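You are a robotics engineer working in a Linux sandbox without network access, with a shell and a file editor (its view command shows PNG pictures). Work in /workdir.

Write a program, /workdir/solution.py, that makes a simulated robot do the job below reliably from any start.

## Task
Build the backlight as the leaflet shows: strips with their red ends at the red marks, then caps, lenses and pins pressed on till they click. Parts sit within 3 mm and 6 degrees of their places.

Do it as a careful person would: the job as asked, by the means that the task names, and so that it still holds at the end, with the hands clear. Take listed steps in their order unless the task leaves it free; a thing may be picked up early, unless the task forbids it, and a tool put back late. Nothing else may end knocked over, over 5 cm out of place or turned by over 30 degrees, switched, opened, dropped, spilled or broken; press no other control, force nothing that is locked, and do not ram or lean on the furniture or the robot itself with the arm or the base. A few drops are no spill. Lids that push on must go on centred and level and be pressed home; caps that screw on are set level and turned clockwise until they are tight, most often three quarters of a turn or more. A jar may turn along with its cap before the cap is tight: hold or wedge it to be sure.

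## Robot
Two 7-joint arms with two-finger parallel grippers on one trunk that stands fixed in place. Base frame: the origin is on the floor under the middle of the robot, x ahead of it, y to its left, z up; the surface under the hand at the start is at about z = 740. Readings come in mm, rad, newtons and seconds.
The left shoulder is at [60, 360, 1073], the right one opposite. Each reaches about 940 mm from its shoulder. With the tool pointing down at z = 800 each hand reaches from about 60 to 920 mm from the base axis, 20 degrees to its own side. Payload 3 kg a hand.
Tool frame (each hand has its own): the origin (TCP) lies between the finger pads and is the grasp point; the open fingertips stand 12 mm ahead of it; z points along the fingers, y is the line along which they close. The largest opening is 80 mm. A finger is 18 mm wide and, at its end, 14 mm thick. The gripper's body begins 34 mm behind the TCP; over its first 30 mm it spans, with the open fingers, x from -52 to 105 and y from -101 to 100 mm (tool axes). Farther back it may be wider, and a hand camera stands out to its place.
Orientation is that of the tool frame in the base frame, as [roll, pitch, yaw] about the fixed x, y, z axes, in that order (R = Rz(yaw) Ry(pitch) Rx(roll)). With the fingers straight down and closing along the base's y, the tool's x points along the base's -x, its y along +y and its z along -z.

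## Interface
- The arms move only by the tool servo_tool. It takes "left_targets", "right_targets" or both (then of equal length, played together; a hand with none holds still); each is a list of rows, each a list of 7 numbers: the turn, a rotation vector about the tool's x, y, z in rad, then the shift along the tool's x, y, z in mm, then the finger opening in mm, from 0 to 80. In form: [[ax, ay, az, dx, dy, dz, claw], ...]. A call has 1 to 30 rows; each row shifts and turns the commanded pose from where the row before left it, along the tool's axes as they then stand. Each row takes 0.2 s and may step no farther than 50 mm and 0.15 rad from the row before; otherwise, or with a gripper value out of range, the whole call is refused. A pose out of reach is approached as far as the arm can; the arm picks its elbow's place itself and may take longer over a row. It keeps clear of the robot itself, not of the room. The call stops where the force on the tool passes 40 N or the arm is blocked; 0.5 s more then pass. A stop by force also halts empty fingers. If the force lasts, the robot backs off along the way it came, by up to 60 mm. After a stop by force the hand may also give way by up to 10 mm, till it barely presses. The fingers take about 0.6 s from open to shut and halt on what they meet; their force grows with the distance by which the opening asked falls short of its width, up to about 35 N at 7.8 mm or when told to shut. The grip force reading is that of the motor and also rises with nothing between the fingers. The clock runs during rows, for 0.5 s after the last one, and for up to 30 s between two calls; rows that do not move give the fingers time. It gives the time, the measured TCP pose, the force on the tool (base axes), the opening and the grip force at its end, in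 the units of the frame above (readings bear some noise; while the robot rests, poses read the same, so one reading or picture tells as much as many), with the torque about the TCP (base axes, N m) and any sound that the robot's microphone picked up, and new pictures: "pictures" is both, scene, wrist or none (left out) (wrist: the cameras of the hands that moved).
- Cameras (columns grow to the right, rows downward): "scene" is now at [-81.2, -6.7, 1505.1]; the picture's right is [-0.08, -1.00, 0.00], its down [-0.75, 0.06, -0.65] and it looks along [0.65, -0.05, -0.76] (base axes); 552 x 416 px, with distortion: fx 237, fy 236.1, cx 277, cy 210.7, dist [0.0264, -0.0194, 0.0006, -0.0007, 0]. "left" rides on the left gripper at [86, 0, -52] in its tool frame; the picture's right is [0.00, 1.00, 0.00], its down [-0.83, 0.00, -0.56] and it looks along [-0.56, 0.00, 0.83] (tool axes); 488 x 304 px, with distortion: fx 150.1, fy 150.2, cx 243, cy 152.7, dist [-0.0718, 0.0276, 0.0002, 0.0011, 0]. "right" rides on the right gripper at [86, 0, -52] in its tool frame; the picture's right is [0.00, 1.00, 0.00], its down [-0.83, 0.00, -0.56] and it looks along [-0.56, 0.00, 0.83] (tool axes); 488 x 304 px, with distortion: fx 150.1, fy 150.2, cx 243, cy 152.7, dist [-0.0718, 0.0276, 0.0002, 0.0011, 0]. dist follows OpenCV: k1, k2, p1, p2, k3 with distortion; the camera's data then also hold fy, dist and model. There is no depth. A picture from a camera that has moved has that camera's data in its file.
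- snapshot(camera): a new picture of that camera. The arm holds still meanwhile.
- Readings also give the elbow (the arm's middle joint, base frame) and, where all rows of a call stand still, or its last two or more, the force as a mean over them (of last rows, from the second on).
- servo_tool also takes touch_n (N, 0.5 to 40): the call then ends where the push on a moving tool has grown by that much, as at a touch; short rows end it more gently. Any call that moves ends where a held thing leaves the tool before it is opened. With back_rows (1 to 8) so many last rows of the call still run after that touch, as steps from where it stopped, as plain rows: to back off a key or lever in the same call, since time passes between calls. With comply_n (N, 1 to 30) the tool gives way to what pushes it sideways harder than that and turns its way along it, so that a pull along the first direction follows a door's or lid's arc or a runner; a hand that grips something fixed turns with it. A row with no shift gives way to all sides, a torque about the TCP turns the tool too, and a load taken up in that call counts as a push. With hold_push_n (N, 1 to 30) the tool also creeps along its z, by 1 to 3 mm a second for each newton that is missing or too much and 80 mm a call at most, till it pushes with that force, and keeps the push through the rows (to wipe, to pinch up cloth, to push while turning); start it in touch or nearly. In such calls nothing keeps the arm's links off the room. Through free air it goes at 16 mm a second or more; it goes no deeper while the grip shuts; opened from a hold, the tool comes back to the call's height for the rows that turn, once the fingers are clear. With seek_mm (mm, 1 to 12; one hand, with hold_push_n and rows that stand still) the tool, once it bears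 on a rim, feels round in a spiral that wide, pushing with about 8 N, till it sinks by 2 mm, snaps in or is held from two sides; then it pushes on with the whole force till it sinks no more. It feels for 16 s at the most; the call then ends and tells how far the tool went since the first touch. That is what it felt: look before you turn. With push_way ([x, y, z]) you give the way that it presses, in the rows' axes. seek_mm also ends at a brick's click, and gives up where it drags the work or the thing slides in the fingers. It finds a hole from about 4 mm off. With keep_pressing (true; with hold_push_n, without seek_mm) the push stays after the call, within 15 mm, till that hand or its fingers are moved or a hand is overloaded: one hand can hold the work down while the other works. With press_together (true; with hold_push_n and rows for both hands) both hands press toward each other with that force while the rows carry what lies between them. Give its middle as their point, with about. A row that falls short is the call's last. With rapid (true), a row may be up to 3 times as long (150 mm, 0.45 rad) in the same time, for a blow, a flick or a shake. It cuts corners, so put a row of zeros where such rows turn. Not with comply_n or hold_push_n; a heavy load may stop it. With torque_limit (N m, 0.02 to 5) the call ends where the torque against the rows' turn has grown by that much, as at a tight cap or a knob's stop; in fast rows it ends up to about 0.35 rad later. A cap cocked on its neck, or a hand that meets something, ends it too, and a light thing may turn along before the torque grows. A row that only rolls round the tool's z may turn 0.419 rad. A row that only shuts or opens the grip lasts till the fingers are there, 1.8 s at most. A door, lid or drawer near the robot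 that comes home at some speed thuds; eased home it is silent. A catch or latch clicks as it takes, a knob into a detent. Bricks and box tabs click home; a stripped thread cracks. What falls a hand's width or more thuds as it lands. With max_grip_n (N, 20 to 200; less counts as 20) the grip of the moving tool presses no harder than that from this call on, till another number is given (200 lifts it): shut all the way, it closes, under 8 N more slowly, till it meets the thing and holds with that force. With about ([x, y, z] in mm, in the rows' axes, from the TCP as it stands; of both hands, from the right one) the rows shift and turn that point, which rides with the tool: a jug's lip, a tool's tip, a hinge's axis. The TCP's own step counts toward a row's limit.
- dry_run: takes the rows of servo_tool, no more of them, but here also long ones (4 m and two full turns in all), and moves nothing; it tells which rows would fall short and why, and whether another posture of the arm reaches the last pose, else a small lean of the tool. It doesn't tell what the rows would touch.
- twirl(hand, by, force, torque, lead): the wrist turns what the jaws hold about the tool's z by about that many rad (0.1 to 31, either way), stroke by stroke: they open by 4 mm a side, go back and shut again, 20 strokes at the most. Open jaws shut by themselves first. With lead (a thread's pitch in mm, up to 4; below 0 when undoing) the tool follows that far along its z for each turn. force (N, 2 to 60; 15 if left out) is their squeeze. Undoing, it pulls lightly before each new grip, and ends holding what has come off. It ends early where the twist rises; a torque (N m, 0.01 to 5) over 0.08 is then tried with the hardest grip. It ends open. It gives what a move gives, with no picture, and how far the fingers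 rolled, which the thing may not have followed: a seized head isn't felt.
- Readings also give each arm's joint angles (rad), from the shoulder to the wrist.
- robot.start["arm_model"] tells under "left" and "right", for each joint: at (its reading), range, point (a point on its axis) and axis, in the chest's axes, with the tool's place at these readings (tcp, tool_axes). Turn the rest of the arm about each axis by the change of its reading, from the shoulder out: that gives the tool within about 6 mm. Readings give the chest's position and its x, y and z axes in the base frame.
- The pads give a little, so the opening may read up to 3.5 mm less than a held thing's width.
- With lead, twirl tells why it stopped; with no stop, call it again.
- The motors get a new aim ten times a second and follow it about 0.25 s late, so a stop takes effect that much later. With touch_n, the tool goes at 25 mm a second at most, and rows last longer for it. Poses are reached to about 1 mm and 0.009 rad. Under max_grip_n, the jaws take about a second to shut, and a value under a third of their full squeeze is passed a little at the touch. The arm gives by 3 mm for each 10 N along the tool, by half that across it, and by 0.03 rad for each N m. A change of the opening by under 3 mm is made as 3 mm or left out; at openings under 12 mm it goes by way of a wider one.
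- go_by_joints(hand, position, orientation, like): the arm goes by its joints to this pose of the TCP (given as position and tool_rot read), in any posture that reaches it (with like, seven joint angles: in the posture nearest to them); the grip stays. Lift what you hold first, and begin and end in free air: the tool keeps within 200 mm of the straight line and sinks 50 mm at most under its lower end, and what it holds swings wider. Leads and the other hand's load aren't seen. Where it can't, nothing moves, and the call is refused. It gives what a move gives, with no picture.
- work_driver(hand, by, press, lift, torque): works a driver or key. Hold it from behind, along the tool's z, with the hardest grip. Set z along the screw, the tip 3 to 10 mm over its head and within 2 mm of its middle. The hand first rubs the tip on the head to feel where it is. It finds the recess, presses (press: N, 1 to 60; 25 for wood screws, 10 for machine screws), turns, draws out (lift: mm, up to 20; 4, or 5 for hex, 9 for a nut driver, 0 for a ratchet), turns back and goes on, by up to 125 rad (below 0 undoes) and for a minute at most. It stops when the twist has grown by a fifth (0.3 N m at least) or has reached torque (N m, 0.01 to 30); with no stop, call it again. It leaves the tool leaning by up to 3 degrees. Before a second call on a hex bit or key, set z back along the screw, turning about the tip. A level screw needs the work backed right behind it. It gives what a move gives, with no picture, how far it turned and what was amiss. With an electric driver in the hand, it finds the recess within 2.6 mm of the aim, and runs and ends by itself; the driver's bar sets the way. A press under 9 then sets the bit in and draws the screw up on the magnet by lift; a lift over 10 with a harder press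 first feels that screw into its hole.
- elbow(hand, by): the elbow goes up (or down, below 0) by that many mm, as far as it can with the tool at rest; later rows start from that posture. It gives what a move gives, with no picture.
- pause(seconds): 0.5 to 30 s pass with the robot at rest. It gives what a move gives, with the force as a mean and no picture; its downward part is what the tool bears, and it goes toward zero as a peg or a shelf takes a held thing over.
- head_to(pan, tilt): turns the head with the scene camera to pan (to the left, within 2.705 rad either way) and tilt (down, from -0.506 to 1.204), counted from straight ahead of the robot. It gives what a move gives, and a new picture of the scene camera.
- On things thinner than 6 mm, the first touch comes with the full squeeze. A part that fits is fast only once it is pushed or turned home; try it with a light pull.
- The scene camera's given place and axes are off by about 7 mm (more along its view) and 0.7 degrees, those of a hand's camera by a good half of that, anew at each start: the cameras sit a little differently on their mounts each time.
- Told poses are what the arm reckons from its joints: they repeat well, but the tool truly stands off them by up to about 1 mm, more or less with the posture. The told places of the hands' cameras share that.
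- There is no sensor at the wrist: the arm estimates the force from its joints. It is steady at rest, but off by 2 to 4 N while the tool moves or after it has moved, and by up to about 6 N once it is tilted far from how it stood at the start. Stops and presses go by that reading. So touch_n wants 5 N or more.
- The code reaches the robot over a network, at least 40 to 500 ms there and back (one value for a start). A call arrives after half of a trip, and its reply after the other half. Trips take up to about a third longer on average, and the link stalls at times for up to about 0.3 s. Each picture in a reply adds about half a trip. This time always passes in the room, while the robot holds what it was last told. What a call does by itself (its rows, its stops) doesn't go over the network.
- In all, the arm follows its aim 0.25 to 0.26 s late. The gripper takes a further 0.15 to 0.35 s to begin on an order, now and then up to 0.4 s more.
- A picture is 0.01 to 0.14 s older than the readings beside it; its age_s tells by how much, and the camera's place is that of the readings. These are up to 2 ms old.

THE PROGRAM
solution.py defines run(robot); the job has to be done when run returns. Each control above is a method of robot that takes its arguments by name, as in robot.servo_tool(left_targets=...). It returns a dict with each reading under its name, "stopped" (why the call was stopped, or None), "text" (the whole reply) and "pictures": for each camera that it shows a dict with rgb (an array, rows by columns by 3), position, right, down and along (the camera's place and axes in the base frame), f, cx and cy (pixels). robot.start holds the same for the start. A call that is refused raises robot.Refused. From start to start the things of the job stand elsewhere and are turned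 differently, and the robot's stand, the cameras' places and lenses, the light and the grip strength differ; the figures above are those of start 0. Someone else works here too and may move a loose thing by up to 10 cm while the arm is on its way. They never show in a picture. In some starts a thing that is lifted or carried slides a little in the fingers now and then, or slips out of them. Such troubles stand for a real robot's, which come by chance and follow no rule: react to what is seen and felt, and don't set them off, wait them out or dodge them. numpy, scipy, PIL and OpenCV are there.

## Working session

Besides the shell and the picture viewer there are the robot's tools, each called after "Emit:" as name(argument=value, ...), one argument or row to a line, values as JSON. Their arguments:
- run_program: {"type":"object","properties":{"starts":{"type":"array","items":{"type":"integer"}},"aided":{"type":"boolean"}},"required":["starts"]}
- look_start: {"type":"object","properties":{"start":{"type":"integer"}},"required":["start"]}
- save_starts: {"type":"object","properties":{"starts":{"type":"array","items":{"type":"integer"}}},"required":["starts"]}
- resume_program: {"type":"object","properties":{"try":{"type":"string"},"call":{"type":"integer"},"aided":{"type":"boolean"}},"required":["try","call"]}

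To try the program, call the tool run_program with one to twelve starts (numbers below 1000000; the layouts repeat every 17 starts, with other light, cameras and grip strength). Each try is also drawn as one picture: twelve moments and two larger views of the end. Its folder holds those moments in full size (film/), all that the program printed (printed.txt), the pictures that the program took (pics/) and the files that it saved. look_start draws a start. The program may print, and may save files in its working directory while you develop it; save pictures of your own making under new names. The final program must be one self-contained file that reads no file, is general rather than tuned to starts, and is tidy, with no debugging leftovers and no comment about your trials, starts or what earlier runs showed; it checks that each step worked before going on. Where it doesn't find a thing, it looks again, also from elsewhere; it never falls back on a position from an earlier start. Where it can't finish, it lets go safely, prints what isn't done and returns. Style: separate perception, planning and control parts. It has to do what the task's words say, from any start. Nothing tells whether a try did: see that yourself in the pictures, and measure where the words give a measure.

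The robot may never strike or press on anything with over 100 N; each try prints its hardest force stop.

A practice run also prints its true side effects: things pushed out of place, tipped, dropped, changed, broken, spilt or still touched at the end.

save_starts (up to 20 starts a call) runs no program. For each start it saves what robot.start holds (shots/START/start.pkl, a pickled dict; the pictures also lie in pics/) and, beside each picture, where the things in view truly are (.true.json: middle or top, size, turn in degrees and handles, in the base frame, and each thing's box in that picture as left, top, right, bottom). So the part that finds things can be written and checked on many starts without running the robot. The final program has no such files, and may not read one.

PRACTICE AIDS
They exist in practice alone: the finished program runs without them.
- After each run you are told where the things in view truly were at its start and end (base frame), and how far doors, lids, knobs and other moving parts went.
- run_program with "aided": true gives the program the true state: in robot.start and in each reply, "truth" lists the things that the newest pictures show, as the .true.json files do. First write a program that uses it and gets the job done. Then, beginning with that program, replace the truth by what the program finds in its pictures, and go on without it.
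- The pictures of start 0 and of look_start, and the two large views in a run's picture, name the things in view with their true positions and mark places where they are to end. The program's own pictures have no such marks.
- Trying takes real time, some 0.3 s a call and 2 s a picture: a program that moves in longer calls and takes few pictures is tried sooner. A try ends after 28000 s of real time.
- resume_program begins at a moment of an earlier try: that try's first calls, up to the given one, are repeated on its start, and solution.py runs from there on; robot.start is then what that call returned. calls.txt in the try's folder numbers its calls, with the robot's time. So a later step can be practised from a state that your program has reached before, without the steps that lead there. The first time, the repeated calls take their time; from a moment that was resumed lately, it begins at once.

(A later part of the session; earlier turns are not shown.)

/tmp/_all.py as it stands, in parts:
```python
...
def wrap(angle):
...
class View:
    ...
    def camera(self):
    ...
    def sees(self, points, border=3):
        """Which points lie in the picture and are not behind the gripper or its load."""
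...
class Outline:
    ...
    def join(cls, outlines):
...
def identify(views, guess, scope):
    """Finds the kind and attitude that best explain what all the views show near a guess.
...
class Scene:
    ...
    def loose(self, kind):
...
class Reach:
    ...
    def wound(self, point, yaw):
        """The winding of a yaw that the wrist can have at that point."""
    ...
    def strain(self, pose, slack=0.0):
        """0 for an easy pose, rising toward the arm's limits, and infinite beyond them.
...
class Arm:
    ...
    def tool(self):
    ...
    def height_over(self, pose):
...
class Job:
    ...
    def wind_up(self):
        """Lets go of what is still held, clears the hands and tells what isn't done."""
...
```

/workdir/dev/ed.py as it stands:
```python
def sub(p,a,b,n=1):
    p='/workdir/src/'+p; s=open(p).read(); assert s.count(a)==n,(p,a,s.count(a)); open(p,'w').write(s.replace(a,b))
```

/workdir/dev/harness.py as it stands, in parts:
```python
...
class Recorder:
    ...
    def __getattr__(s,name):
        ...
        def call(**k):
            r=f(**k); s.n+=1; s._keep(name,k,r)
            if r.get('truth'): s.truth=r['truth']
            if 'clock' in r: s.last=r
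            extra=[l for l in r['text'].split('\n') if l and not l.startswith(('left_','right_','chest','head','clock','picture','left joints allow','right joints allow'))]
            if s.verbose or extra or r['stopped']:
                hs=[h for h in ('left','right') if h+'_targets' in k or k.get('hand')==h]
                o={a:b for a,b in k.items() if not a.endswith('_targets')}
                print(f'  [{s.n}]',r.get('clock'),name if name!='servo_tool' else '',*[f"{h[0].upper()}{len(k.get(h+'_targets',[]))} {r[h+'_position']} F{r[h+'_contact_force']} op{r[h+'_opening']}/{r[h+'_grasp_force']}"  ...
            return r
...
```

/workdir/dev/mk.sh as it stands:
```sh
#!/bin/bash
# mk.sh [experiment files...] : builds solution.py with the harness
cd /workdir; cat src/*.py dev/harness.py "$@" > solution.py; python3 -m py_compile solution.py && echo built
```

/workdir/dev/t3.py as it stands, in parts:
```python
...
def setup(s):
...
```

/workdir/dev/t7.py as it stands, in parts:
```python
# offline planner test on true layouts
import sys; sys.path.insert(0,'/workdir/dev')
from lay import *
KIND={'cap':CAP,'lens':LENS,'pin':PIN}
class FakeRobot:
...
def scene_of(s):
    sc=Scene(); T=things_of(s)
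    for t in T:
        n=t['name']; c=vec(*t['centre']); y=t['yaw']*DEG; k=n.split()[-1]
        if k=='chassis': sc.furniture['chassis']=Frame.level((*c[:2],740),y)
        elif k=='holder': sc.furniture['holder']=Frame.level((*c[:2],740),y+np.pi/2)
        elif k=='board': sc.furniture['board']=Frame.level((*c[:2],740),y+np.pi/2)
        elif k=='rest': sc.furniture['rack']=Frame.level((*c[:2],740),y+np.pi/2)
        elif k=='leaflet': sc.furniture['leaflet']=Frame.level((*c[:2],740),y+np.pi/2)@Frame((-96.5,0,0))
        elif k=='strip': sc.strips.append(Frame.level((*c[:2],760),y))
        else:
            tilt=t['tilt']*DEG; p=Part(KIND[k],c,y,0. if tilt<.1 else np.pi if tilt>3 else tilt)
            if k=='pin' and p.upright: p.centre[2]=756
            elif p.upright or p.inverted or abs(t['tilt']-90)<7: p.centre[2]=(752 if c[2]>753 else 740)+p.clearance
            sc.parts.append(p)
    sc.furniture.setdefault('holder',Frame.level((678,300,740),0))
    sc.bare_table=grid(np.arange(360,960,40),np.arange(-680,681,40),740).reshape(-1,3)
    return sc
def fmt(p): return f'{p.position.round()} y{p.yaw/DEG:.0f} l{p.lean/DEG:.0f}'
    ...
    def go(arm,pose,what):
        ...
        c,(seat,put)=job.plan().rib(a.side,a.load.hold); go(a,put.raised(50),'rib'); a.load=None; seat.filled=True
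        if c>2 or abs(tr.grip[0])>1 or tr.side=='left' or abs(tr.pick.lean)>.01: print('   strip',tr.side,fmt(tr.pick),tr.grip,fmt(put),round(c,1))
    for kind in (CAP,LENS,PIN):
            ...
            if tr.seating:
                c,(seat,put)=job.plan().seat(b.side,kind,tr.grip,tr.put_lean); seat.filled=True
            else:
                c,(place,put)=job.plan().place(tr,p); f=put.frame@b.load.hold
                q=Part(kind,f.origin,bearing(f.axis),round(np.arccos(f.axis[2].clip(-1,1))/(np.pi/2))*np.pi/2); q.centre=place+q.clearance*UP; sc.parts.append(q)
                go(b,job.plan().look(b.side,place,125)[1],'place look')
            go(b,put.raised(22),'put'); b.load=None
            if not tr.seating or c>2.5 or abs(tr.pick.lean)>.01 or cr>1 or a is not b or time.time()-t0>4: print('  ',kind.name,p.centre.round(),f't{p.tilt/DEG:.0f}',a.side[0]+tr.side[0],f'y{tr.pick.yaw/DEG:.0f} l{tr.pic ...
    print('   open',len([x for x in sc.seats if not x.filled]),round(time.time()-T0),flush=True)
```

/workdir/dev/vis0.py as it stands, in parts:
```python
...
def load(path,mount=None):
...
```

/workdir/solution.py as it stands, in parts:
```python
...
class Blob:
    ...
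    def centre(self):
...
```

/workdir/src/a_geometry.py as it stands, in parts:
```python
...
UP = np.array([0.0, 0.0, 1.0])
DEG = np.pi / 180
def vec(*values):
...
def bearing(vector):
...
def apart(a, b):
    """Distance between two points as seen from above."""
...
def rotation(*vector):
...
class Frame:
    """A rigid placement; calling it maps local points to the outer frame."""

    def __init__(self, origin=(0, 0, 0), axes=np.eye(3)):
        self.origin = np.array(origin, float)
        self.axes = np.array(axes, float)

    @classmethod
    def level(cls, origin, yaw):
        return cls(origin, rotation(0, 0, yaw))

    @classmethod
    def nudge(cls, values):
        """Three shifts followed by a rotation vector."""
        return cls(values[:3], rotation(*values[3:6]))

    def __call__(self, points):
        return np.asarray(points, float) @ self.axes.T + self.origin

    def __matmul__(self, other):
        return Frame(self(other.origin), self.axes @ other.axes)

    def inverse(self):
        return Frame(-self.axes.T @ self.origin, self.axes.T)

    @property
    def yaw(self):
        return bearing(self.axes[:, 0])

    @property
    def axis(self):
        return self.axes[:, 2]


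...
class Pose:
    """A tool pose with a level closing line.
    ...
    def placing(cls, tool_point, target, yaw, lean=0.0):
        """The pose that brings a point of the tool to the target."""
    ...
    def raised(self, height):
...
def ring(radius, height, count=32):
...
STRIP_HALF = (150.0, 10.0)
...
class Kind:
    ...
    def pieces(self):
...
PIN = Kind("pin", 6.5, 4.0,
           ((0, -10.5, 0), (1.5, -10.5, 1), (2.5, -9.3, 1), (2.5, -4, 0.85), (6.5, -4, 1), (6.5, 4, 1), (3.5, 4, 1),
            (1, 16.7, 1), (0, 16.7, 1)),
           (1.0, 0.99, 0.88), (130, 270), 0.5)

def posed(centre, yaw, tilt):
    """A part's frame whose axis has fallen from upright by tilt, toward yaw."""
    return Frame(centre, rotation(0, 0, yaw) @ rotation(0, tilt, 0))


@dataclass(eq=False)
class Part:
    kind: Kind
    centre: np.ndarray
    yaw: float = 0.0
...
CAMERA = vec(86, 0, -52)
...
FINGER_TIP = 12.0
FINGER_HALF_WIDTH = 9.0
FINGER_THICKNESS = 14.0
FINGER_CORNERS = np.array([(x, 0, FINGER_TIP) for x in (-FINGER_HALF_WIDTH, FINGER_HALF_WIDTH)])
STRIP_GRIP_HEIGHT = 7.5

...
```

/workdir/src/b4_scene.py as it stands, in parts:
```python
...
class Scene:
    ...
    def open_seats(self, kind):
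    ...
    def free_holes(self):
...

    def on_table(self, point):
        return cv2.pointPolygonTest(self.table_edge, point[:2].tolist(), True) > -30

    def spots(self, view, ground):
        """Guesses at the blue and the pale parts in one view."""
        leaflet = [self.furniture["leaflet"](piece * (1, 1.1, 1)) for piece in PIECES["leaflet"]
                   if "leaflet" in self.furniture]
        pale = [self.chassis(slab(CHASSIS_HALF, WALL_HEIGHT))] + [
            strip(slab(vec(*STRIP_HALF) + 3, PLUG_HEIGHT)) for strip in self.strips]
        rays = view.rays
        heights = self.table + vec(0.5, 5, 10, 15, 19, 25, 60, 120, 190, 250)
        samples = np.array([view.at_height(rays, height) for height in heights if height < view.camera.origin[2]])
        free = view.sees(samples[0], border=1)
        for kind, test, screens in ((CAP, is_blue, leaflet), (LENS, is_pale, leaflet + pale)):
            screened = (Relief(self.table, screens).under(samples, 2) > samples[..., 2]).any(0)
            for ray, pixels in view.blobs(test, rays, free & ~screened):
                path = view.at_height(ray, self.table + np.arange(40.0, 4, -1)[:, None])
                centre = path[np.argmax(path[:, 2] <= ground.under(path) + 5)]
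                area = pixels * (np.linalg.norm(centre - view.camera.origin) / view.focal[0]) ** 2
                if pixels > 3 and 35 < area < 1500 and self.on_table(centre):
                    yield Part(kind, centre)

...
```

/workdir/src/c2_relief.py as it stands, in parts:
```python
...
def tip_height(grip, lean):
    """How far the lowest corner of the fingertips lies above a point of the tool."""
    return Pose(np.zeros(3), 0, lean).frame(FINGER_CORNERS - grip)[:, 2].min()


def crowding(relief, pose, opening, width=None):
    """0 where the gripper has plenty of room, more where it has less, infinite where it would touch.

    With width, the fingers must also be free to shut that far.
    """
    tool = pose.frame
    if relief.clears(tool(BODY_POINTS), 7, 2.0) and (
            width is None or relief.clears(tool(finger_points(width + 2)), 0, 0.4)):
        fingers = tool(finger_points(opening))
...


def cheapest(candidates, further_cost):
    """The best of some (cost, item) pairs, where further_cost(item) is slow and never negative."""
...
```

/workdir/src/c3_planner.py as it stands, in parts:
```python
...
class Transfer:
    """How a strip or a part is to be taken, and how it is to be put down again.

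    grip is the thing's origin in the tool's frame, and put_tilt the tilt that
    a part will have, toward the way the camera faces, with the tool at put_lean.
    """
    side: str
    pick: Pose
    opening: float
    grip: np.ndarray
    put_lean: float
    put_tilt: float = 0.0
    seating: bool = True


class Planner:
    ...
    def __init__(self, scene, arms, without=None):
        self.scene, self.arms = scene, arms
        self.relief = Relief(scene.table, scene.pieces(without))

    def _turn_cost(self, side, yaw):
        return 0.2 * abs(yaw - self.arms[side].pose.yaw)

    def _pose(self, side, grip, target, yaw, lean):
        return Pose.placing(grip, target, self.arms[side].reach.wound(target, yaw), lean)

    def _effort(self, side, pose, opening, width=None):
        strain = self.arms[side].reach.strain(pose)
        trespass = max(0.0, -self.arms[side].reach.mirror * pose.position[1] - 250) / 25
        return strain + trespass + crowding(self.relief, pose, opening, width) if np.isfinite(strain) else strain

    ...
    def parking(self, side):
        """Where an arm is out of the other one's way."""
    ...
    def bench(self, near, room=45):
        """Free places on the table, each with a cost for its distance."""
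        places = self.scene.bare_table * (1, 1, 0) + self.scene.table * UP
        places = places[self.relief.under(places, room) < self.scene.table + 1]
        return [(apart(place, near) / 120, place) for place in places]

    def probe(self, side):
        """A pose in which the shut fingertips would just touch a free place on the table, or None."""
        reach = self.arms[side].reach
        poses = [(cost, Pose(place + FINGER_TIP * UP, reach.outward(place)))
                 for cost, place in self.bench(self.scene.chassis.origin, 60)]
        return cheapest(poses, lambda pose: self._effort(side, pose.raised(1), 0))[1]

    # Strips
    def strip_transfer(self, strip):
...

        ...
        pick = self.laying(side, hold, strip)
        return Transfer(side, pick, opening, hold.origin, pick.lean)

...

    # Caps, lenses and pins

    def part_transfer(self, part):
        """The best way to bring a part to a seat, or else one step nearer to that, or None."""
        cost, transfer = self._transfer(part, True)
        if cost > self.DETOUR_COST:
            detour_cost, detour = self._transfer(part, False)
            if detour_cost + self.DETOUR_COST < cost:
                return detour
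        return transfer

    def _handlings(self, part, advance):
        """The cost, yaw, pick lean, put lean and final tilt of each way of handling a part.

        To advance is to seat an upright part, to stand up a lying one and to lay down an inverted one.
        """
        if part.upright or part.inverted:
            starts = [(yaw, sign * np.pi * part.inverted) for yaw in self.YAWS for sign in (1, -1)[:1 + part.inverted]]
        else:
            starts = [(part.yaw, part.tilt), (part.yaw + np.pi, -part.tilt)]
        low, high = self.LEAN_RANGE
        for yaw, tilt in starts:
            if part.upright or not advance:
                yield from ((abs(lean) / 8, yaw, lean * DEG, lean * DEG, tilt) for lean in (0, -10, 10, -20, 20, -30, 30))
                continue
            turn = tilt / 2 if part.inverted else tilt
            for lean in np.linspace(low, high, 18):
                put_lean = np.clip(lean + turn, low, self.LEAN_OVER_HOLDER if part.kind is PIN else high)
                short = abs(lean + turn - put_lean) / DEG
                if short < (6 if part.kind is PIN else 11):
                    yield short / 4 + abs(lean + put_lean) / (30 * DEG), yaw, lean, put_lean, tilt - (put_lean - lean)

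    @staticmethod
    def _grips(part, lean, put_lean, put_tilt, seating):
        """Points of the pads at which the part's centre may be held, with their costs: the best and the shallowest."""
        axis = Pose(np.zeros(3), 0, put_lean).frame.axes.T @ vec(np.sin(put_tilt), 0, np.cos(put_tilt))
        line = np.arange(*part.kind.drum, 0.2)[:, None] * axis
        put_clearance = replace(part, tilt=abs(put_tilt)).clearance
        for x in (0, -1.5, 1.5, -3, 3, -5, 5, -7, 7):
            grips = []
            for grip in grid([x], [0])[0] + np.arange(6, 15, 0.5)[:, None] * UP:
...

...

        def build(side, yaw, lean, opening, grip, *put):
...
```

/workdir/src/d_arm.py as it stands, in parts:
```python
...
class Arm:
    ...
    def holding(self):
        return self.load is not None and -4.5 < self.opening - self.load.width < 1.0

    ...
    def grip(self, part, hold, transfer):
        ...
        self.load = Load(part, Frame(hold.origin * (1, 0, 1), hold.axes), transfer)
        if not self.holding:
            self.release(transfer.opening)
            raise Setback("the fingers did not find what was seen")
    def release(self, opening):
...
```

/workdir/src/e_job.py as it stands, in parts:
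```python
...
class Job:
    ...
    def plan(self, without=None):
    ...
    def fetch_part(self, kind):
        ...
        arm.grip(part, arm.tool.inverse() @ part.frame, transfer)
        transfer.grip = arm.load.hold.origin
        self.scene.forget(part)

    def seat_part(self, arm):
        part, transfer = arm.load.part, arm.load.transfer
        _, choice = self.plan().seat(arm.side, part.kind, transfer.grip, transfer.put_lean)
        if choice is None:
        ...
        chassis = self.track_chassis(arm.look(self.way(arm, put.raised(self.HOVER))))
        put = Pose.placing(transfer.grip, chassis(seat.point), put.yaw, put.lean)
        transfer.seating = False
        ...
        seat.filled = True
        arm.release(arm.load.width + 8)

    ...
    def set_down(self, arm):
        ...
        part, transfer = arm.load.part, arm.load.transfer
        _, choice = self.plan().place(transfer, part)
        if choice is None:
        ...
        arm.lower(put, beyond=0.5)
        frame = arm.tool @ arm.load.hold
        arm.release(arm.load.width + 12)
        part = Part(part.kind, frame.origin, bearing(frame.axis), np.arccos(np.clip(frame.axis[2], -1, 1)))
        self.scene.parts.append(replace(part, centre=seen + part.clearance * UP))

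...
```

```bash
cd /workdir && python3 - <<'E'
import sys; sys.path.insert(0,'/workdir/dev')
from ed import sub
s=open('/workdir/src/c3_planner.py').read()
a=s.index('    # Caps, lenses and pins')
s=s[:a]+'''    # Caps, lenses and pins

    def part_transfer(self, part):
        """The best way to bring a part to a seat, or else one step nearer to that, or None."""
        cost, transfer = self._transfer(part, True)
        if cost > self.DETOUR_COST:
            detour_cost, detour = self._transfer(part, False)
            if detour:
                hold = detour.pick.frame.inverse() @ part.frame
                detour_cost += self.place(detour.side, part, hold, detour.put_lean)[0]
            if detour_cost + self.DETOUR_COST < cost:
                return detour
        return transfer

    def _handlings(self, part, advance):
        """The cost, yaw, pick lean and put lean of each way of handling a part.

        To advance is to seat an upright part, to stand up a lying one and to
        lay down an inverted one; else the part is only moved to a better place.
        """
        level = part.upright or part.inverted
        if part.upright or not advance:
            for yaw, lean in itertools.product(self.YAWS, (0, -10, 10, -20, 20, -30, 30)):
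                skew = 0.0 if level else 3 * abs(np.sin(2 * yaw)) + 2 * abs(np.sin(yaw))
                yield abs(lean) / 8 + skew, yaw + part.yaw * (not level), lean * DEG, lean * DEG
            return
        turns = (itertools.product(self.YAWS, (np.pi / 2, -np.pi / 2)) if level
                 else [(part.yaw, part.tilt), (part.yaw + np.pi, -part.tilt)])
        low, high = self.LEAN_RANGE
        for (yaw, turn), lean in itertools.product(turns, np.linspace(low, high, 18)):
            put_lean = np.clip(lean + turn, low, self.LEAN_OVER_HOLDER if part.kind is PIN else high)
            short = abs(lean + turn - put_lean) / DEG
            if short < (6 if part.kind is PIN else 11):
                yield short / 4 + abs(lean + put_lean) / (30 * DEG), yaw, lean, put_lean

    @staticmethod
    def _grips(part, yaw, lean, put_lean, seating):
        """A part's width between the pads, and the costs of some points of the tool at which its centre may be held."""
        turn = Frame(axes=Pose(np.zeros(3), yaw, lean).frame.axes.T @ part.frame.axes)
        points = turn(np.vstack([ring(radius, height, 72) for radius, height, _ in part.kind.profile]))
        low, high = points[:, 1].min(), points[:, 1].max()
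        contacts = [points[abs(points[:, 1] - extreme) < 0.13] for extreme in (low, high)]
        put = Part.at(part.kind, Pose(np.zeros(3), 0, put_lean).frame @ turn)
        grips = []
        for x in (0, -1.5, 1.5, -3, 3, -5, 5, -7, 7):
            column = []
            for z in np.arange(6, 15, 0.5):
                grip = vec(x, -(low + high) / 2, z)
                bite = min(pad_margin(grip + contact).max() for contact in contacts)
                room = part.clearance + tip_height(grip, lean)
                drop = max(0.0, 0.5 - put.clearance - tip_height(grip, put_lean))
                if bite > 1.8 and room > (1.3 if seating else 0.45) and drop < 5:
                    column.append((0.6 * max(0, 5 - bite) + 0.03 * x * x + 0.1 * abs(room - 3)
                                   + 0.6 * max(0, 1.5 - room) + 0.4 * drop, grip))
            grips += [min(column, key=lambda pair: pair[0]), column[-1]] if column else []
        return round(high - low), grips

    def _transfer(self, part, advance):
        seating = advance and part.upright
        level = part.upright or part.inverted
        grips = functools.lru_cache(None)(lambda *angles: self._grips(part, *angles, seating))
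        seat_cost = functools.lru_cache(None)(lambda side, lean, *grip: self.seat(side, part.kind, vec(*grip), lean)[0])
        candidates = []
        for side, (cost, yaw, lean, put_lean) in itertools.product(self.arms, self._handlings(part, advance)):
            rough = self._pose(side, vec(0, 0, 10), part.centre, yaw, lean)
            if np.isfinite(self.arms[side].reach.strain(rough, 1)):
                if advance and part.kind is PIN and not seating:
                    cost += self._hole_cost(side, put_lean)
                width, points = grips(0.0 if level else yaw, lean, put_lean)
                candidates += [(cost + grip_cost + gap_cost + self._turn_cost(side, rough.yaw),
                                (side, yaw, lean, put_lean, grip, width, width + 2 * gap))
                               for grip_cost, grip in points for gap_cost, gap in ((0, 6), (1, 4), (3, 2.5))]

        def further_cost(choice):
            side, yaw, lean, put_lean, grip, width, opening = choice
            effort = self._effort(side, self._pose(side, grip, part.centre, yaw, lean), opening, width)
            return effort + seat_cost(side, put_lean, *grip) if seating and np.isfinite(effort) else effort

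        cost, choice = cheapest(candidates, further_cost)
        if choice is None:
            return cost, None
        side, yaw, lean, put_lean, grip, width, opening = choice
        return cost, Transfer(side, self._pose(side, grip, part.centre, yaw, lean), width, opening, put_lean, seating)

    def _effort_over(self, side, place, yaw, lean):
        """A rough measure for handling a part at a place."""
        return self._effort(side, self._pose(side, vec(0, 0, 11), place + 7 * UP, yaw, lean), 30)

    def _hole_cost(self, side, lean):
        if (side, lean) not in self._hole_costs:
            self._hole_costs[side, lean] = min((self._effort_over(side, hole, yaw, lean)
                                                for hole in self.scene.free_holes() for yaw in self.YAWS), default=np.inf)
        return self._hole_costs[side, lean]

    def seat(self, side, kind, grip, lean):
        """The cost of the best open seat for a part held like that, and that seat with the tool's pose."""
        chassis = self.scene.chassis
        candidates = []
        for seat, yaw in itertools.product(self.scene.open_seats(kind), self.YAWS):
            pose = self._pose(side, grip, chassis(seat.point), yaw, lean)
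            poor_view = (abs(chassis.inverse()(pose.frame(CAMERA))[:2]) - (90, 50)).clip(0).sum() / 60
            candidates.append((poor_view + self._turn_cost(side, pose.yaw), (seat, pose)))
        return cheapest(candidates, lambda pair: 1.5 * self._effort(side, pair[1], round(2 * kind.radius + 8)))

    def place(self, side, part, hold, lean):
        """The cost of the place from which a part is best taken on, and that place with the tool's pose.

        An upright pin goes into a hole of the holder, all else onto the table.
        """
        put = Part.at(part.kind, Pose(np.zeros(3), 0, lean).frame @ hold)
        height = max(put.clearance, 0.5 - tip_height(hold.origin, lean))
        places = ([(0.0, hole) for hole in self.scene.free_holes()] if part.kind is PIN and put.upright
                  else self.bench(part.centre))
        low, high = self.LEAN_RANGE

        @functools.lru_cache(None)
        def onward_cost(taker, next_lean):
            if put.upright:
                return self.seat(taker, part.kind, vec(0, 0, 10), next_lean)[0]
            return self._hole_cost(taker, self.LEAN_OVER_HOLDER if next_lean < 0 else low) if part.kind is PIN else 0.0

        @functools.lru_cache(None)
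        def next_cost(index, top_toward):
            if put.upright:
                ways = itertools.product(self.YAWS[::3], (0.0, -10 * DEG))
            elif put.inverted:
                ways = itertools.product(self.YAWS[::3], (low, high))
            else:
                ways = [(top_toward, low), (top_toward + np.pi, high)]
            return min(onward_cost(taker, way[1]) + 2 * (taker != side) + self._effort_over(taker, places[index][1], *way)
                       for way in ways for taker in self.arms)

        def pose_at(index, yaw):
            return self._pose(side, hold.origin, places[index][1] + height * UP, yaw, lean)

        def further_cost(choice):
            index, yaw = choice
            effort = self._effort(side, pose_at(index, yaw), 32)
            top_toward = 0.0 if put.upright or put.inverted else yaw + put.yaw
            return effort + next_cost(index, top_toward) if np.isfinite(effort) else effort

        cost, choice = cheapest([(cost + 0.5 * self._turn_cost(side, self.arms[side].reach.wound(place, yaw)), (index, yaw))
                                 for index, (cost, place) in enumerate(places) for yaw in self.YAWS], further_cost)
        return cost, choice and (places[choice[0]][1], pose_at(*choice))
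'''
open('/workdir/src/c3_planner.py','w').write(s)
sub('c3_planner.py','''    """How a strip or a part is to be taken, and how it is to be put down again.

    grip is the thing's origin in the tool's frame, and put_tilt the tilt that
    a part will have, toward the way the camera faces, with the tool at put_lean.
    """
    side: str
    pick: Pose
    opening: float
    grip: np.ndarray
    put_lean: float
    put_tilt: float = 0.0
    seating: bool = True
''','''    """How a thing is taken, how the tool will lean at the put, and whether that is at a seat."""
    side: str
    pick: Pose
    width: float
    opening: float
    put_lean: float
    seating: bool = True
''')
sub('c3_planner.py','Transfer(side, pick, opening, hold.origin, pick.lean)','Transfer(side, pick, 2 * STRIP_HALF[1], opening, pick.lean)')
sub('c3_planner.py','''scene.pieces(without))
''','''scene.pieces(without))
        self._hole_costs = {}
''')
sub('c3_planner.py','''each with a cost for its distance."""''','''each with a cost for its distance and for being close to the edge."""''')
sub('c3_planner.py','[(apart(place, near) / 120, place) for place in places]','[(apart(place, near) / 120 + max(0, 120 - self.scene.inland(place)) / 40, place) for place in places]')
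sub('b4_scene.py','''    def on_table(self, point):
        return cv2.pointPolygonTest(self.table_edge, point[:2].tolist(), True) > -30
''','''    def inland(self, point):
        """How far a point lies from the table's edge."""
        return cv2.pointPolygonTest(self.table_edge, point[:2].tolist(), True) + 40
''')
sub('b4_scene.py','self.on_table(centre)','self.inland(centre) > 5')
sub('c2_relief.py','''def crowding(''','''def pad_margin(points):
    """How far inside the pads' rim points of the tool lie."""
    return np.minimum(FINGER_HALF_WIDTH - abs(points[:, 0]), FINGER_TIP - points[:, 2])


def crowding(''')
sub('c2_relief.py','''    return Pose(np.zeros(3), 0, lean).frame(FINGER_CORNERS - grip)[:, 2].min()''','''    return (grip[2] - FINGER_TIP) * np.cos(lean) + grip[0] * np.sin(lean) - FINGER_HALF_WIDTH * abs(np.sin(lean))''')
sub('a_geometry.py','''FINGER_CORNERS = np.array([(x, 0, FINGER_TIP) for x in (-FINGER_HALF_WIDTH, FINGER_HALF_WIDTH)])
''','')
sub('a_geometry.py','''    @property
    def frame(self):
        return posed(self.centre, self.yaw, self.tilt)
''','''    @classmethod
    def at(cls, kind, frame):
        return cls(kind, frame.origin, bearing(frame.axis), float(np.arccos(np.clip(frame.axis[2], -1, 1))))

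    @property
    def frame(self):
        return Frame(self.centre, rotation(0, 0, self.yaw) @ rotation(0, self.tilt, 0))
''')
sub('a_geometry.py','''def posed(centre, yaw, tilt):
    """A part's frame whose axis has fallen from upright by tilt, toward yaw."""
    return Frame(centre, rotation(0, 0, yaw) @ rotation(0, tilt, 0))


@dataclass(eq=False)
class Part:
''','''@dataclass(eq=False)
class Part:
    """A part whose axis has fallen from upright by tilt, toward yaw."""
''')
sub('a_geometry.py','''    @property
    def drum(self):
        """The heights between which the part is widest."""
        return [height for radius, height, _ in self.profile if radius > self.radius - 0.2]

''','')
sub('d_arm.py','''    @property
    def width(self):
        return 2 * (self.part.kind.radius if self.part else STRIP_HALF[1])

''','')
sub('d_arm.py','return self.load is not None and -4.5 < self.opening - self.load.width < 1.0','return self.load is not None and self.opening > 3')
sub('d_arm.py','''        if not self.holding:
            self.release''','''        if not self.holding or transfer.seating and not -4.5 < self.opening - transfer.width < 1:
            self.release''')
sub('e_job.py','''        transfer.grip = arm.load.hold.origin
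''','')
sub('e_job.py','''        part, transfer = arm.load.part, arm.load.transfer
        _, choice = self.plan().seat(arm.side, part.kind, transfer.grip, transfer.put_lean)''','''        part, grip, transfer = arm.load.part, arm.load.hold.origin, arm.load.transfer
        _, choice = self.plan().seat(arm.side, part.kind, grip, transfer.put_lean)''')
sub('e_job.py','Pose.placing(transfer.grip,','Pose.placing(grip,')
sub('e_job.py','arm.release(arm.load.width + 8)','arm.release(transfer.width + 8)')
sub('e_job.py','self.plan().place(transfer, part)','self.plan().place(arm.side, part, arm.load.hold, transfer.put_lean)')
sub('e_job.py','''        frame = arm.tool @ arm.load.hold
        arm.release(arm.load.width + 12)
        part = Part(part.kind, frame.origin, bearing(frame.axis), np.arccos(np.clip(frame.axis[2], -1, 1)))
''','''        part = Part.at(part.kind, arm.tool @ arm.load.hold)
        arm.release(transfer.width + 12)
''')
s=open('/workdir/dev/t7.py').read()
s=s.replace("job.plan().seat(b.side,kind,tr.grip,tr.put_lean)","job.plan().seat(b.side,kind,b.load.hold.origin,tr.put_lean)").replace("job.plan().place(tr,p)","job.plan().place(b.side,p,b.load.hold,tr.put_lean)")
s=s.replace("or abs(tr.grip[0])>1 or tr.side=='left' or abs(tr.pick.lean)>.01: print('   strip',tr.side,fmt(tr.pick),tr.grip,",": print('   strip',tr.side,fmt(tr.pick),")
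s=s.replace("go(b,put.raised(22),'put'); b.load=None","go(b,put.raised(22),'put'); g=b.load.hold.origin; b.load=None").replace(",tr.grip,'op'",",g.round(1),'op'").replace("f'put t{tr.put_tilt/DEG:.0f}'","f'put t{q.tilt/DEG:.0f}'")
s=s.replace("if not tr.seating or c>2.5 or abs(tr.pick.lean)>.01 or cr>1 or a is not b or time.time()-t0>4:","if (not tr.seating and (cr>0 or tr.pick.lean==tr.put_lean)) or c>4 or cr>1 or time.time()-t0>6:")
s=s.replace("n<25","n<len([x for x in sc.seats if x.kind is kind])+7")
s=s.replace("    sc.furniture.setdefault('holder',Frame.level((678,300,740),0))\n","""    if s==9: sc.furniture['holder']=Frame.level((678,220,740),0)
    sc.table_edge=np.float32([[340,-700],[340,700],[1100,700],[1100,-700]]).reshape(-1,1,2)
    if s not in (3,11):
        V,_=setup(s)
        for i,p in enumerate(sc.parts):
            if p.upright or p.inverted: continue
            c=sorted((np.linalg.norm(v.camera.origin-p.centre),k) for k,v in V.items() if v.sees(p.centre+ring(14,0,8),8).all())
            vs=[V[k] for d,k in c[:2] if d<200]
            if vs: sc.parts[i]=replace(identify(vs,p,6)[0].part,centre=p.centre)
""").replace("from lay import *","from lay import *\nfrom t3 import setup")
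open('/workdir/dev/t7.py','w').write(s)
E
python3 - <<'E'
import sys; sys.path.insert(0,'/workdir/dev')
from lib import *
for g,l in ((vec(3,0,10),.5),(vec(-2,0,12),-.7)):
    print(tip_height(g,l),Pose(np.zeros(3),0,l).frame(np.array([(-9,0,12),(9,0,12)])-g)[:,2].min())
E
(timeout 570 python3 dev/t7.py 1 2 3 4 5 6 7 8 > /tmp/o1 2>&1 &  sleep 2; timeout 570 python3 dev/t7.py 9 10 12 13 14 15 16 > /tmp/o2 2>&1; wait); cat /tmp/o1 /tmp/o2 | head -70
```

```text
-4.6317183554059635 -4.631718355405964
-4.509523810663837 -4.509523810663838
== 1
   lens [696. 130. 749.] t95 ll y-123 l0 [7. 0. 6.] op 30 cr 0.0 -> put t90 [724.   6. 755.] y60 l0 1.8 1.7s
   open 0 22
== 2
   cap [ 680. -560.  746.] t90 rr y60 l35 [ 0.  0. 13.] op 24 cr 0.0 -> put t0 [ 477. -230.  755.] y105 l-50 5.3 2.6s
   open 0 21
== 3
   lens [672. 276. 744.] t180 ll y-90 l30 [-0.  0. 14.] op 30 cr 2.5 -> put t90 [520. 349. 759.] y-90 l-50 1.4 1.3s
   NO PLAN pin [460.  218.  746.5] 90 4.8
   NO PLAN pin [458.  338.  746.5] 90 5.0
   NO PLAN pin [460.  218.  746.5] 90 4.9
   NO PLAN pin [458.  338.  746.5] 90 5.2
   open 2 41
== 4
   NO PLAN pin [485.  110.  746.5] 90 4.7
   NO PLAN pin [507.  190.  746.5] 90 4.6
   NO PLAN pin [485.  110.  746.5] 90 4.7
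   NO PLAN pin [507.  190.  746.5] 90 4.7
   open 2 35
== 5
   NO PLAN pin [442.   76.  746.5] 85 4.2
   NO PLAN pin [457.  221.  746.5] 85 4.2
   NO PLAN pin [442.   76.  746.5] 85 4.2
   NO PLAN pin [457.  221.  746.5] 85 4.5
   open 2 30
== 6
   NO PLAN pin [493.  221.  746.5] 95 3.8
   NO PLAN pin [613. 341. 749.] 70 1.6
   NO PLAN pin [493.  221.  746.5] 95 3.7
   NO PLAN pin [613. 341. 749.] 70 1.5
   open 2 26
== 7
   strip right [ 718. -426.  768.] y-1 l0 [ 526. -217.  760.] y174 l0 2.2
   NO PLAN pin [618. 274. 748.] 120 5.6
   NO PLAN pin [618. 274. 748.] 120 5.4
   open 1 27
== 8
   NO PLAN pin [456.  199.  746.5] 90 4.0
   NO PLAN pin [538.  306.  746.5] 95 4.4
   NO PLAN pin [456.  199.  746.5] 90 3.9
   NO PLAN pin [538.  306.  746.5] 95 4.5
   open 2 33
== 9
   open 0 18
== 10
   NO PLAN pin [659.  438.  746.5] 90 5.1
   NO PLAN pin [659.  438.  746.5] 90 5.1
   open 1 29
== 12
   NO PLAN pin [511.  184.  746.5] 90 4.2
   NO PLAN pin [511.  184.  746.5] 90 4.5
   open 1 29
== 13
   NO PLAN pin [641.  190.  746.5] 85 5.2
   NO PLAN pin [471.  206.  746.5] 90 4.5
   NO PLAN pin [641.  190.  746.5] 85 5.0
   NO PLAN pin [471.  206.  746.5] 90 4.5
   open 2 37
== 14
   cap [ 818. -451.  746.] t85 rr y87 l0 [-5.  -0.   6.5] op 24 cr 0.0 -> put t90 [ 796. -517.  753.] y-30 l0 0.8 1.4s
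   cap [ 800. -520.  746.] t90 rr y-120 l-50 [-3.   0.  12.5] op 24 cr 0.0 -> put t0 [ 522. -249.  755.] y105 l35 7.4 2.7s
   lens [802. 195. 749.] t95 ll y83 l0 [-3.  0.  6.] op 30 cr 1.0 -> put t90 [640. 197. 755.] y90 l0 1.6 1.3s
   lens [640. 200. 749.] t90 ll y90 l-50 [-1.5  0.   9.5] op 30 cr 0.0 -> put t0 [600. 167. 755.] y-90 l35 4.1 2.1s
   open 0 26
== 15
   NO PLAN pin [558.  236.  746.5] 80 4.2
   NO PLAN pin [558.  236.  746.5] 80 4.3
   open 1 24
== 16
   lens [699. 202. 749.] t90 ll y93 l0 [-7.  0.  6.] op 30 cr 2.5 -> put t90 [716. 406. 755.] y-60 l0 1.9 1.7s
```

```bash
cd /workdir && python3 - <<'E'
import sys; sys.path.insert(0,'/workdir/dev')
from ed import sub
sub('c3_planner.py','self._pose(side, vec(0, 0, 11), place + 7 * UP, yaw, lean), 30)','self._pose(side, FINGER_TIP * UP, place + 8 * UP, yaw, lean), 30)')
E
(timeout 570 python3 dev/t7.py 2 3 4 5 6 7 8 > /tmp/o1 2>&1 &  sleep 2; timeout 570 python3 dev/t7.py 10 12 13 15 16 0 > /tmp/o2 2>&1; wait); cat /tmp/o1 /tmp/o2 | head -70
```

```text
== 2
   cap [ 680. -560.  746.] t90 rr y60 l35 [ 0.  0. 13.] op 24 cr 0.0 -> put t0 [ 477. -230.  755.] y105 l-50 5.3 2.6s
   open 0 22
== 3
   lens [672. 276. 744.] t180 ll y-90 l30 [-0.  0. 14.] op 30 cr 2.5 -> put t90 [520. 349. 759.] y-90 l-50 1.4 1.4s
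   pin [460. 218. 746.] t90 lr y11 l0 [0. 0. 8.] op 25 cr 0.0 -> put t90 [440. 240. 754.] y30 l0 2.3 2.3s
   pin [458. 338. 746.] t90 ll y-25 l-10 [0.  0.  8.5] op 25 cr 0.0 -> put t90 [520. 319. 755.] y-90 l-10 1.8 2.3s
   open 0 30
== 4
   pin [485. 110. 746.] t90 lr y-26 l0 [0. 0. 8.] op 25 cr 0.0 -> put t90 [480. 120. 754.] y75 l0 0.6 1.5s
   pin [507. 190. 746.] t90 lr y18 l0 [0. 0. 8.] op 25 cr 0.0 -> put t90 [520. 200. 754.] y150 l0 0.4 1.4s
   open 0 22
== 5
   pin [457. 221. 746.] t85 lr y114 l0 [0. 0. 8.] op 25 cr 0.0 -> put t90 [440. 200. 755.] y135 l0 1.8 2.3s
   open 0 20
== 6
   pin [493. 221. 746.] t95 lr y-14 l0 [0. 0. 8.] op 25 cr 0.0 -> put t90 [480. 240. 755.] y-45 l0 0.3 1.3s
   NO PLAN pin [613. 341. 749.] 70 1.7
   NO PLAN pin [613. 341. 749.] 70 1.6
   open 1 22
== 7
   strip right [ 718. -426.  768.] y-1 l0 [ 526. -217.  760.] y174 l0 2.2
   pin [618. 274. 748.] t120 ll y-106 l0 [-5.   0.   7.5] op 26 cr 5.0 -> put t90 [681. 325. 755.] y-105 l0 0.7 2.1s
   open 0 21
== 8
   pin [456. 199. 746.] t90 lr y28 l0 [0. 0. 8.] op 25 cr 0.0 -> put t90 [440. 200. 754.] y-15 l0 0.3 1.5s
   pin [538. 306. 746.] t95 ll y34 l-10 [-0. -0.  9.] op 25 cr 0.0 -> put t90 [640. 398. 756.] y-75 l-10 1.3 2.5s
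   open 0 26
== 10
   open 0 21
== 12
   pin [511. 184. 746.] t90 lr y-1 l0 [0. 0. 8.] op 25 cr 0.0 -> put t90 [440. 200. 754.] y-15 l0 0.7 1.4s
   open 0 23
== 13
   pin [641. 190. 746.] t85 ll y-91 l0 [0. 0. 8.] op 25 cr 0.0 -> put t90 [680. 400. 755.] y-15 l0 2.0 1.8s
   pin [471. 206. 746.] t90 lr y-12 l0 [0. 0. 8.] op 25 cr 0.0 -> put t90 [440. 200. 754.] y0 l0 0.5 1.5s
   open 0 23
== 15
   pin [558. 236. 746.] t80 lr y-54 l0 [-5. -0.  8.] op 25 cr 0.0 -> put t90 [515. 241. 755.] y-15 l0 0.5 1.4s
   open 0 19
== 16
   lens [699. 202. 749.] t90 ll y93 l0 [-7.  0.  6.] op 30 cr 2.5 -> put t90 [716. 406. 755.] y-60 l0 1.9 1.7s
   lens [720. 400. 749.] t90 ll y-60 l35 [-1.5 -0.  10. ] op 30 cr 0.0 -> put t0 [555. 115. 755.] y-135 l-50 4.9 3.0s
   open 0 28
== 0
   open 0 18
```

```bash
cd /workdir && python3 - <<'E'
import sys; sys.path.insert(0,'/workdir/dev')
from ed import sub
sub('c3_planner.py','''        strain = self.arms[side].reach.strain(pose)
        trespass = max(0.0, -self.arms[side].reach.mirror * pose.position[1] - 250) / 25
''','''        reach = self.arms[side].reach
        strain = reach.strain(pose)
        across = (-reach.mirror * pose.frame([(0, 0, 0), (0, 0, -250)])[:, 1]).max()
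        trespass = max(0.0, across - 120) / 100 + max(0.0, across - 280) / 20
''')
sub('c3_planner.py','''        return 0.2 * abs(yaw - self.arms[side].pose.yaw)
''','''        pose = self.arms[side].pose
        return 0.2 * abs(yaw - pose.yaw) + (apart(pose.position, self.parking(side).position) < 20)
''')
E
cat > dev/xj.py <<'E'
_DETAIL=[]
def _f(p): return f'({p.position[0]:.0f},{p.position[1]:.0f},{p.position[2]:.1f} y{p.yaw/DEG:.0f} l{p.lean/DEG:.0f})'
def _p(p): return f'{p.kind.name}{p.centre.round(1)} t{p.tilt/DEG:.0f} y{wrap(p.yaw)/DEG:.0f}'
def _wrap(cls,name,after):
    f=getattr(cls,name)
    def g(self,*a,**k):
        r=f(self,*a,**k); after(self,r,*a,**k); return r
    setattr(cls,name,g)
def instrument(rec,job):
    import builtins
    def log(*a): _DETAIL.append(f'[{rec.n}|{rec.last.get("clock")}] '+' '.join(map(str,a)))
    rec.say=log
    def loud(*a): builtins.print(f'[{rec.n}]',*a); log('!!',*a)
    globals()['print']=loud
    def near(c,names):
        T=[t for t in rec.truth or [] if t['name'].split()[-1] in names]
        if not T: return ''
        t=min(T,key=lambda t:np.linalg.norm(t['centre']-c)); return f"T {t['name'].split()[-1]} d{(t['centre']-c).round(1)} t{t['tilt']} y{t['yaw']}"
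    def surveyed(s,r,views):
        log('SURVEY table',round(s.table,1),{n:(*f.origin[:2].round().tolist(),round(f.yaw/DEG)) for n,f in s.furniture.items()},'strips',len(s.strips),{k.name:len(s.loose(k)) for k in (CAP,LENS,PIN)})
    _wrap(Scene,'survey',surveyed)
    _wrap(Scene,'track_chassis',lambda s,r,v: log('  chassis',r and (r.origin.round(1),round(r.yaw/DEG,2))))
    _wrap(Scene,'shows_filled',lambda s,r,v,seat: r or log('  filled?',seat,r))
    _wrap(Job,'inspect',lambda s,r,arm,part: log('INSPECT',arm.side,_p(r[0]),near(r[0].centre,('cap','lens','pin'))))
    _wrap(Job,'examine',lambda s,r,views,part: log('  examine',len(views),_p(r),'q',s.q,near(r.centre,('cap','lens','pin'))))
    idf=identify
    def ident(views,guess,scope):
        r=idf(views,guess,scope); job.q=[round(float(x.quality),2) for x in r]; return r
    globals()['identify']=ident
    sih=strip_in_hand
    def sih2(view,hold):
        r=sih(view,hold); log('  in hand',r and ((hold.inverse()@r).origin.round(1),(Rotation.from_matrix((hold.inverse()@r).axes).as_rotvec()/DEG).round(1))); return r
    globals()['strip_in_hand']=sih2
    _wrap(Arm,'lower',lambda s,r,goal,**k: log('  lower',s.side,_f(goal),'over',round(r,1),'xy',(s.tool.origin-goal.position)[:2].round(1),'yaw',round((Pose.near(s.tool,goal.yaw).yaw-goal.yaw)/DEG,2),'F',round(s.push,1),'touch' if s.reading['stopped'] else '') or setattr(s,'goal',goal))
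    _wrap(Arm,'grip',lambda s,r,part,hold,tr: log('  grip',s.opening,hold.origin.round(1),'seating' if tr.seating else f'put lean {tr.put_lean/DEG:.0f}'))
    _wrap(Arm,'bear_down',lambda s,r,f: log('  bear',f,'->',s.reading[s.side+'_contact_force'],'over',round(s.height_over(s.goal),1),'CLICK' if r else '',s.reading['stopped'] or ''))
    _wrap(Arm,'feel_in',lambda s,r: log('  FEEL',s.push,'over',round(s.height_over(s.goal),1),'xy',(s.tool.origin-s.goal.position)[:2].round(1),'CLICK' if r else ''))
    _wrap(Job,'seat_part',lambda s,r,arm: log('SEATED',sum(x.filled for x in s.scene.seats)))
def experiment(rec):
    rec.verbose=False
    job=Job(rec); instrument(rec,job)
    try:
        try: job.build()
        finally: job.wind_up()
    except Exception: print(_tb.format_exc())
    open('detail.txt','w').write('\n'.join(_DETAIL)+'\n')
E
python3 - <<'E'
s=open('/workdir/dev/harness.py').read()
s=s.replace("                print(f'  [{s.n}]',r.get('clock'),","                (s.__dict__.get('say') or print)(f'      >',")
s=s.replace("if s.verbose or extra or r['stopped']:","if s.verbose or [l for l in extra if 'changed by as much' not in l and l!='heard: snap']:")
open('/workdir/dev/harness.py','w').write(s)
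E
dev/mk.sh dev/xj.py
```

```text
built
```

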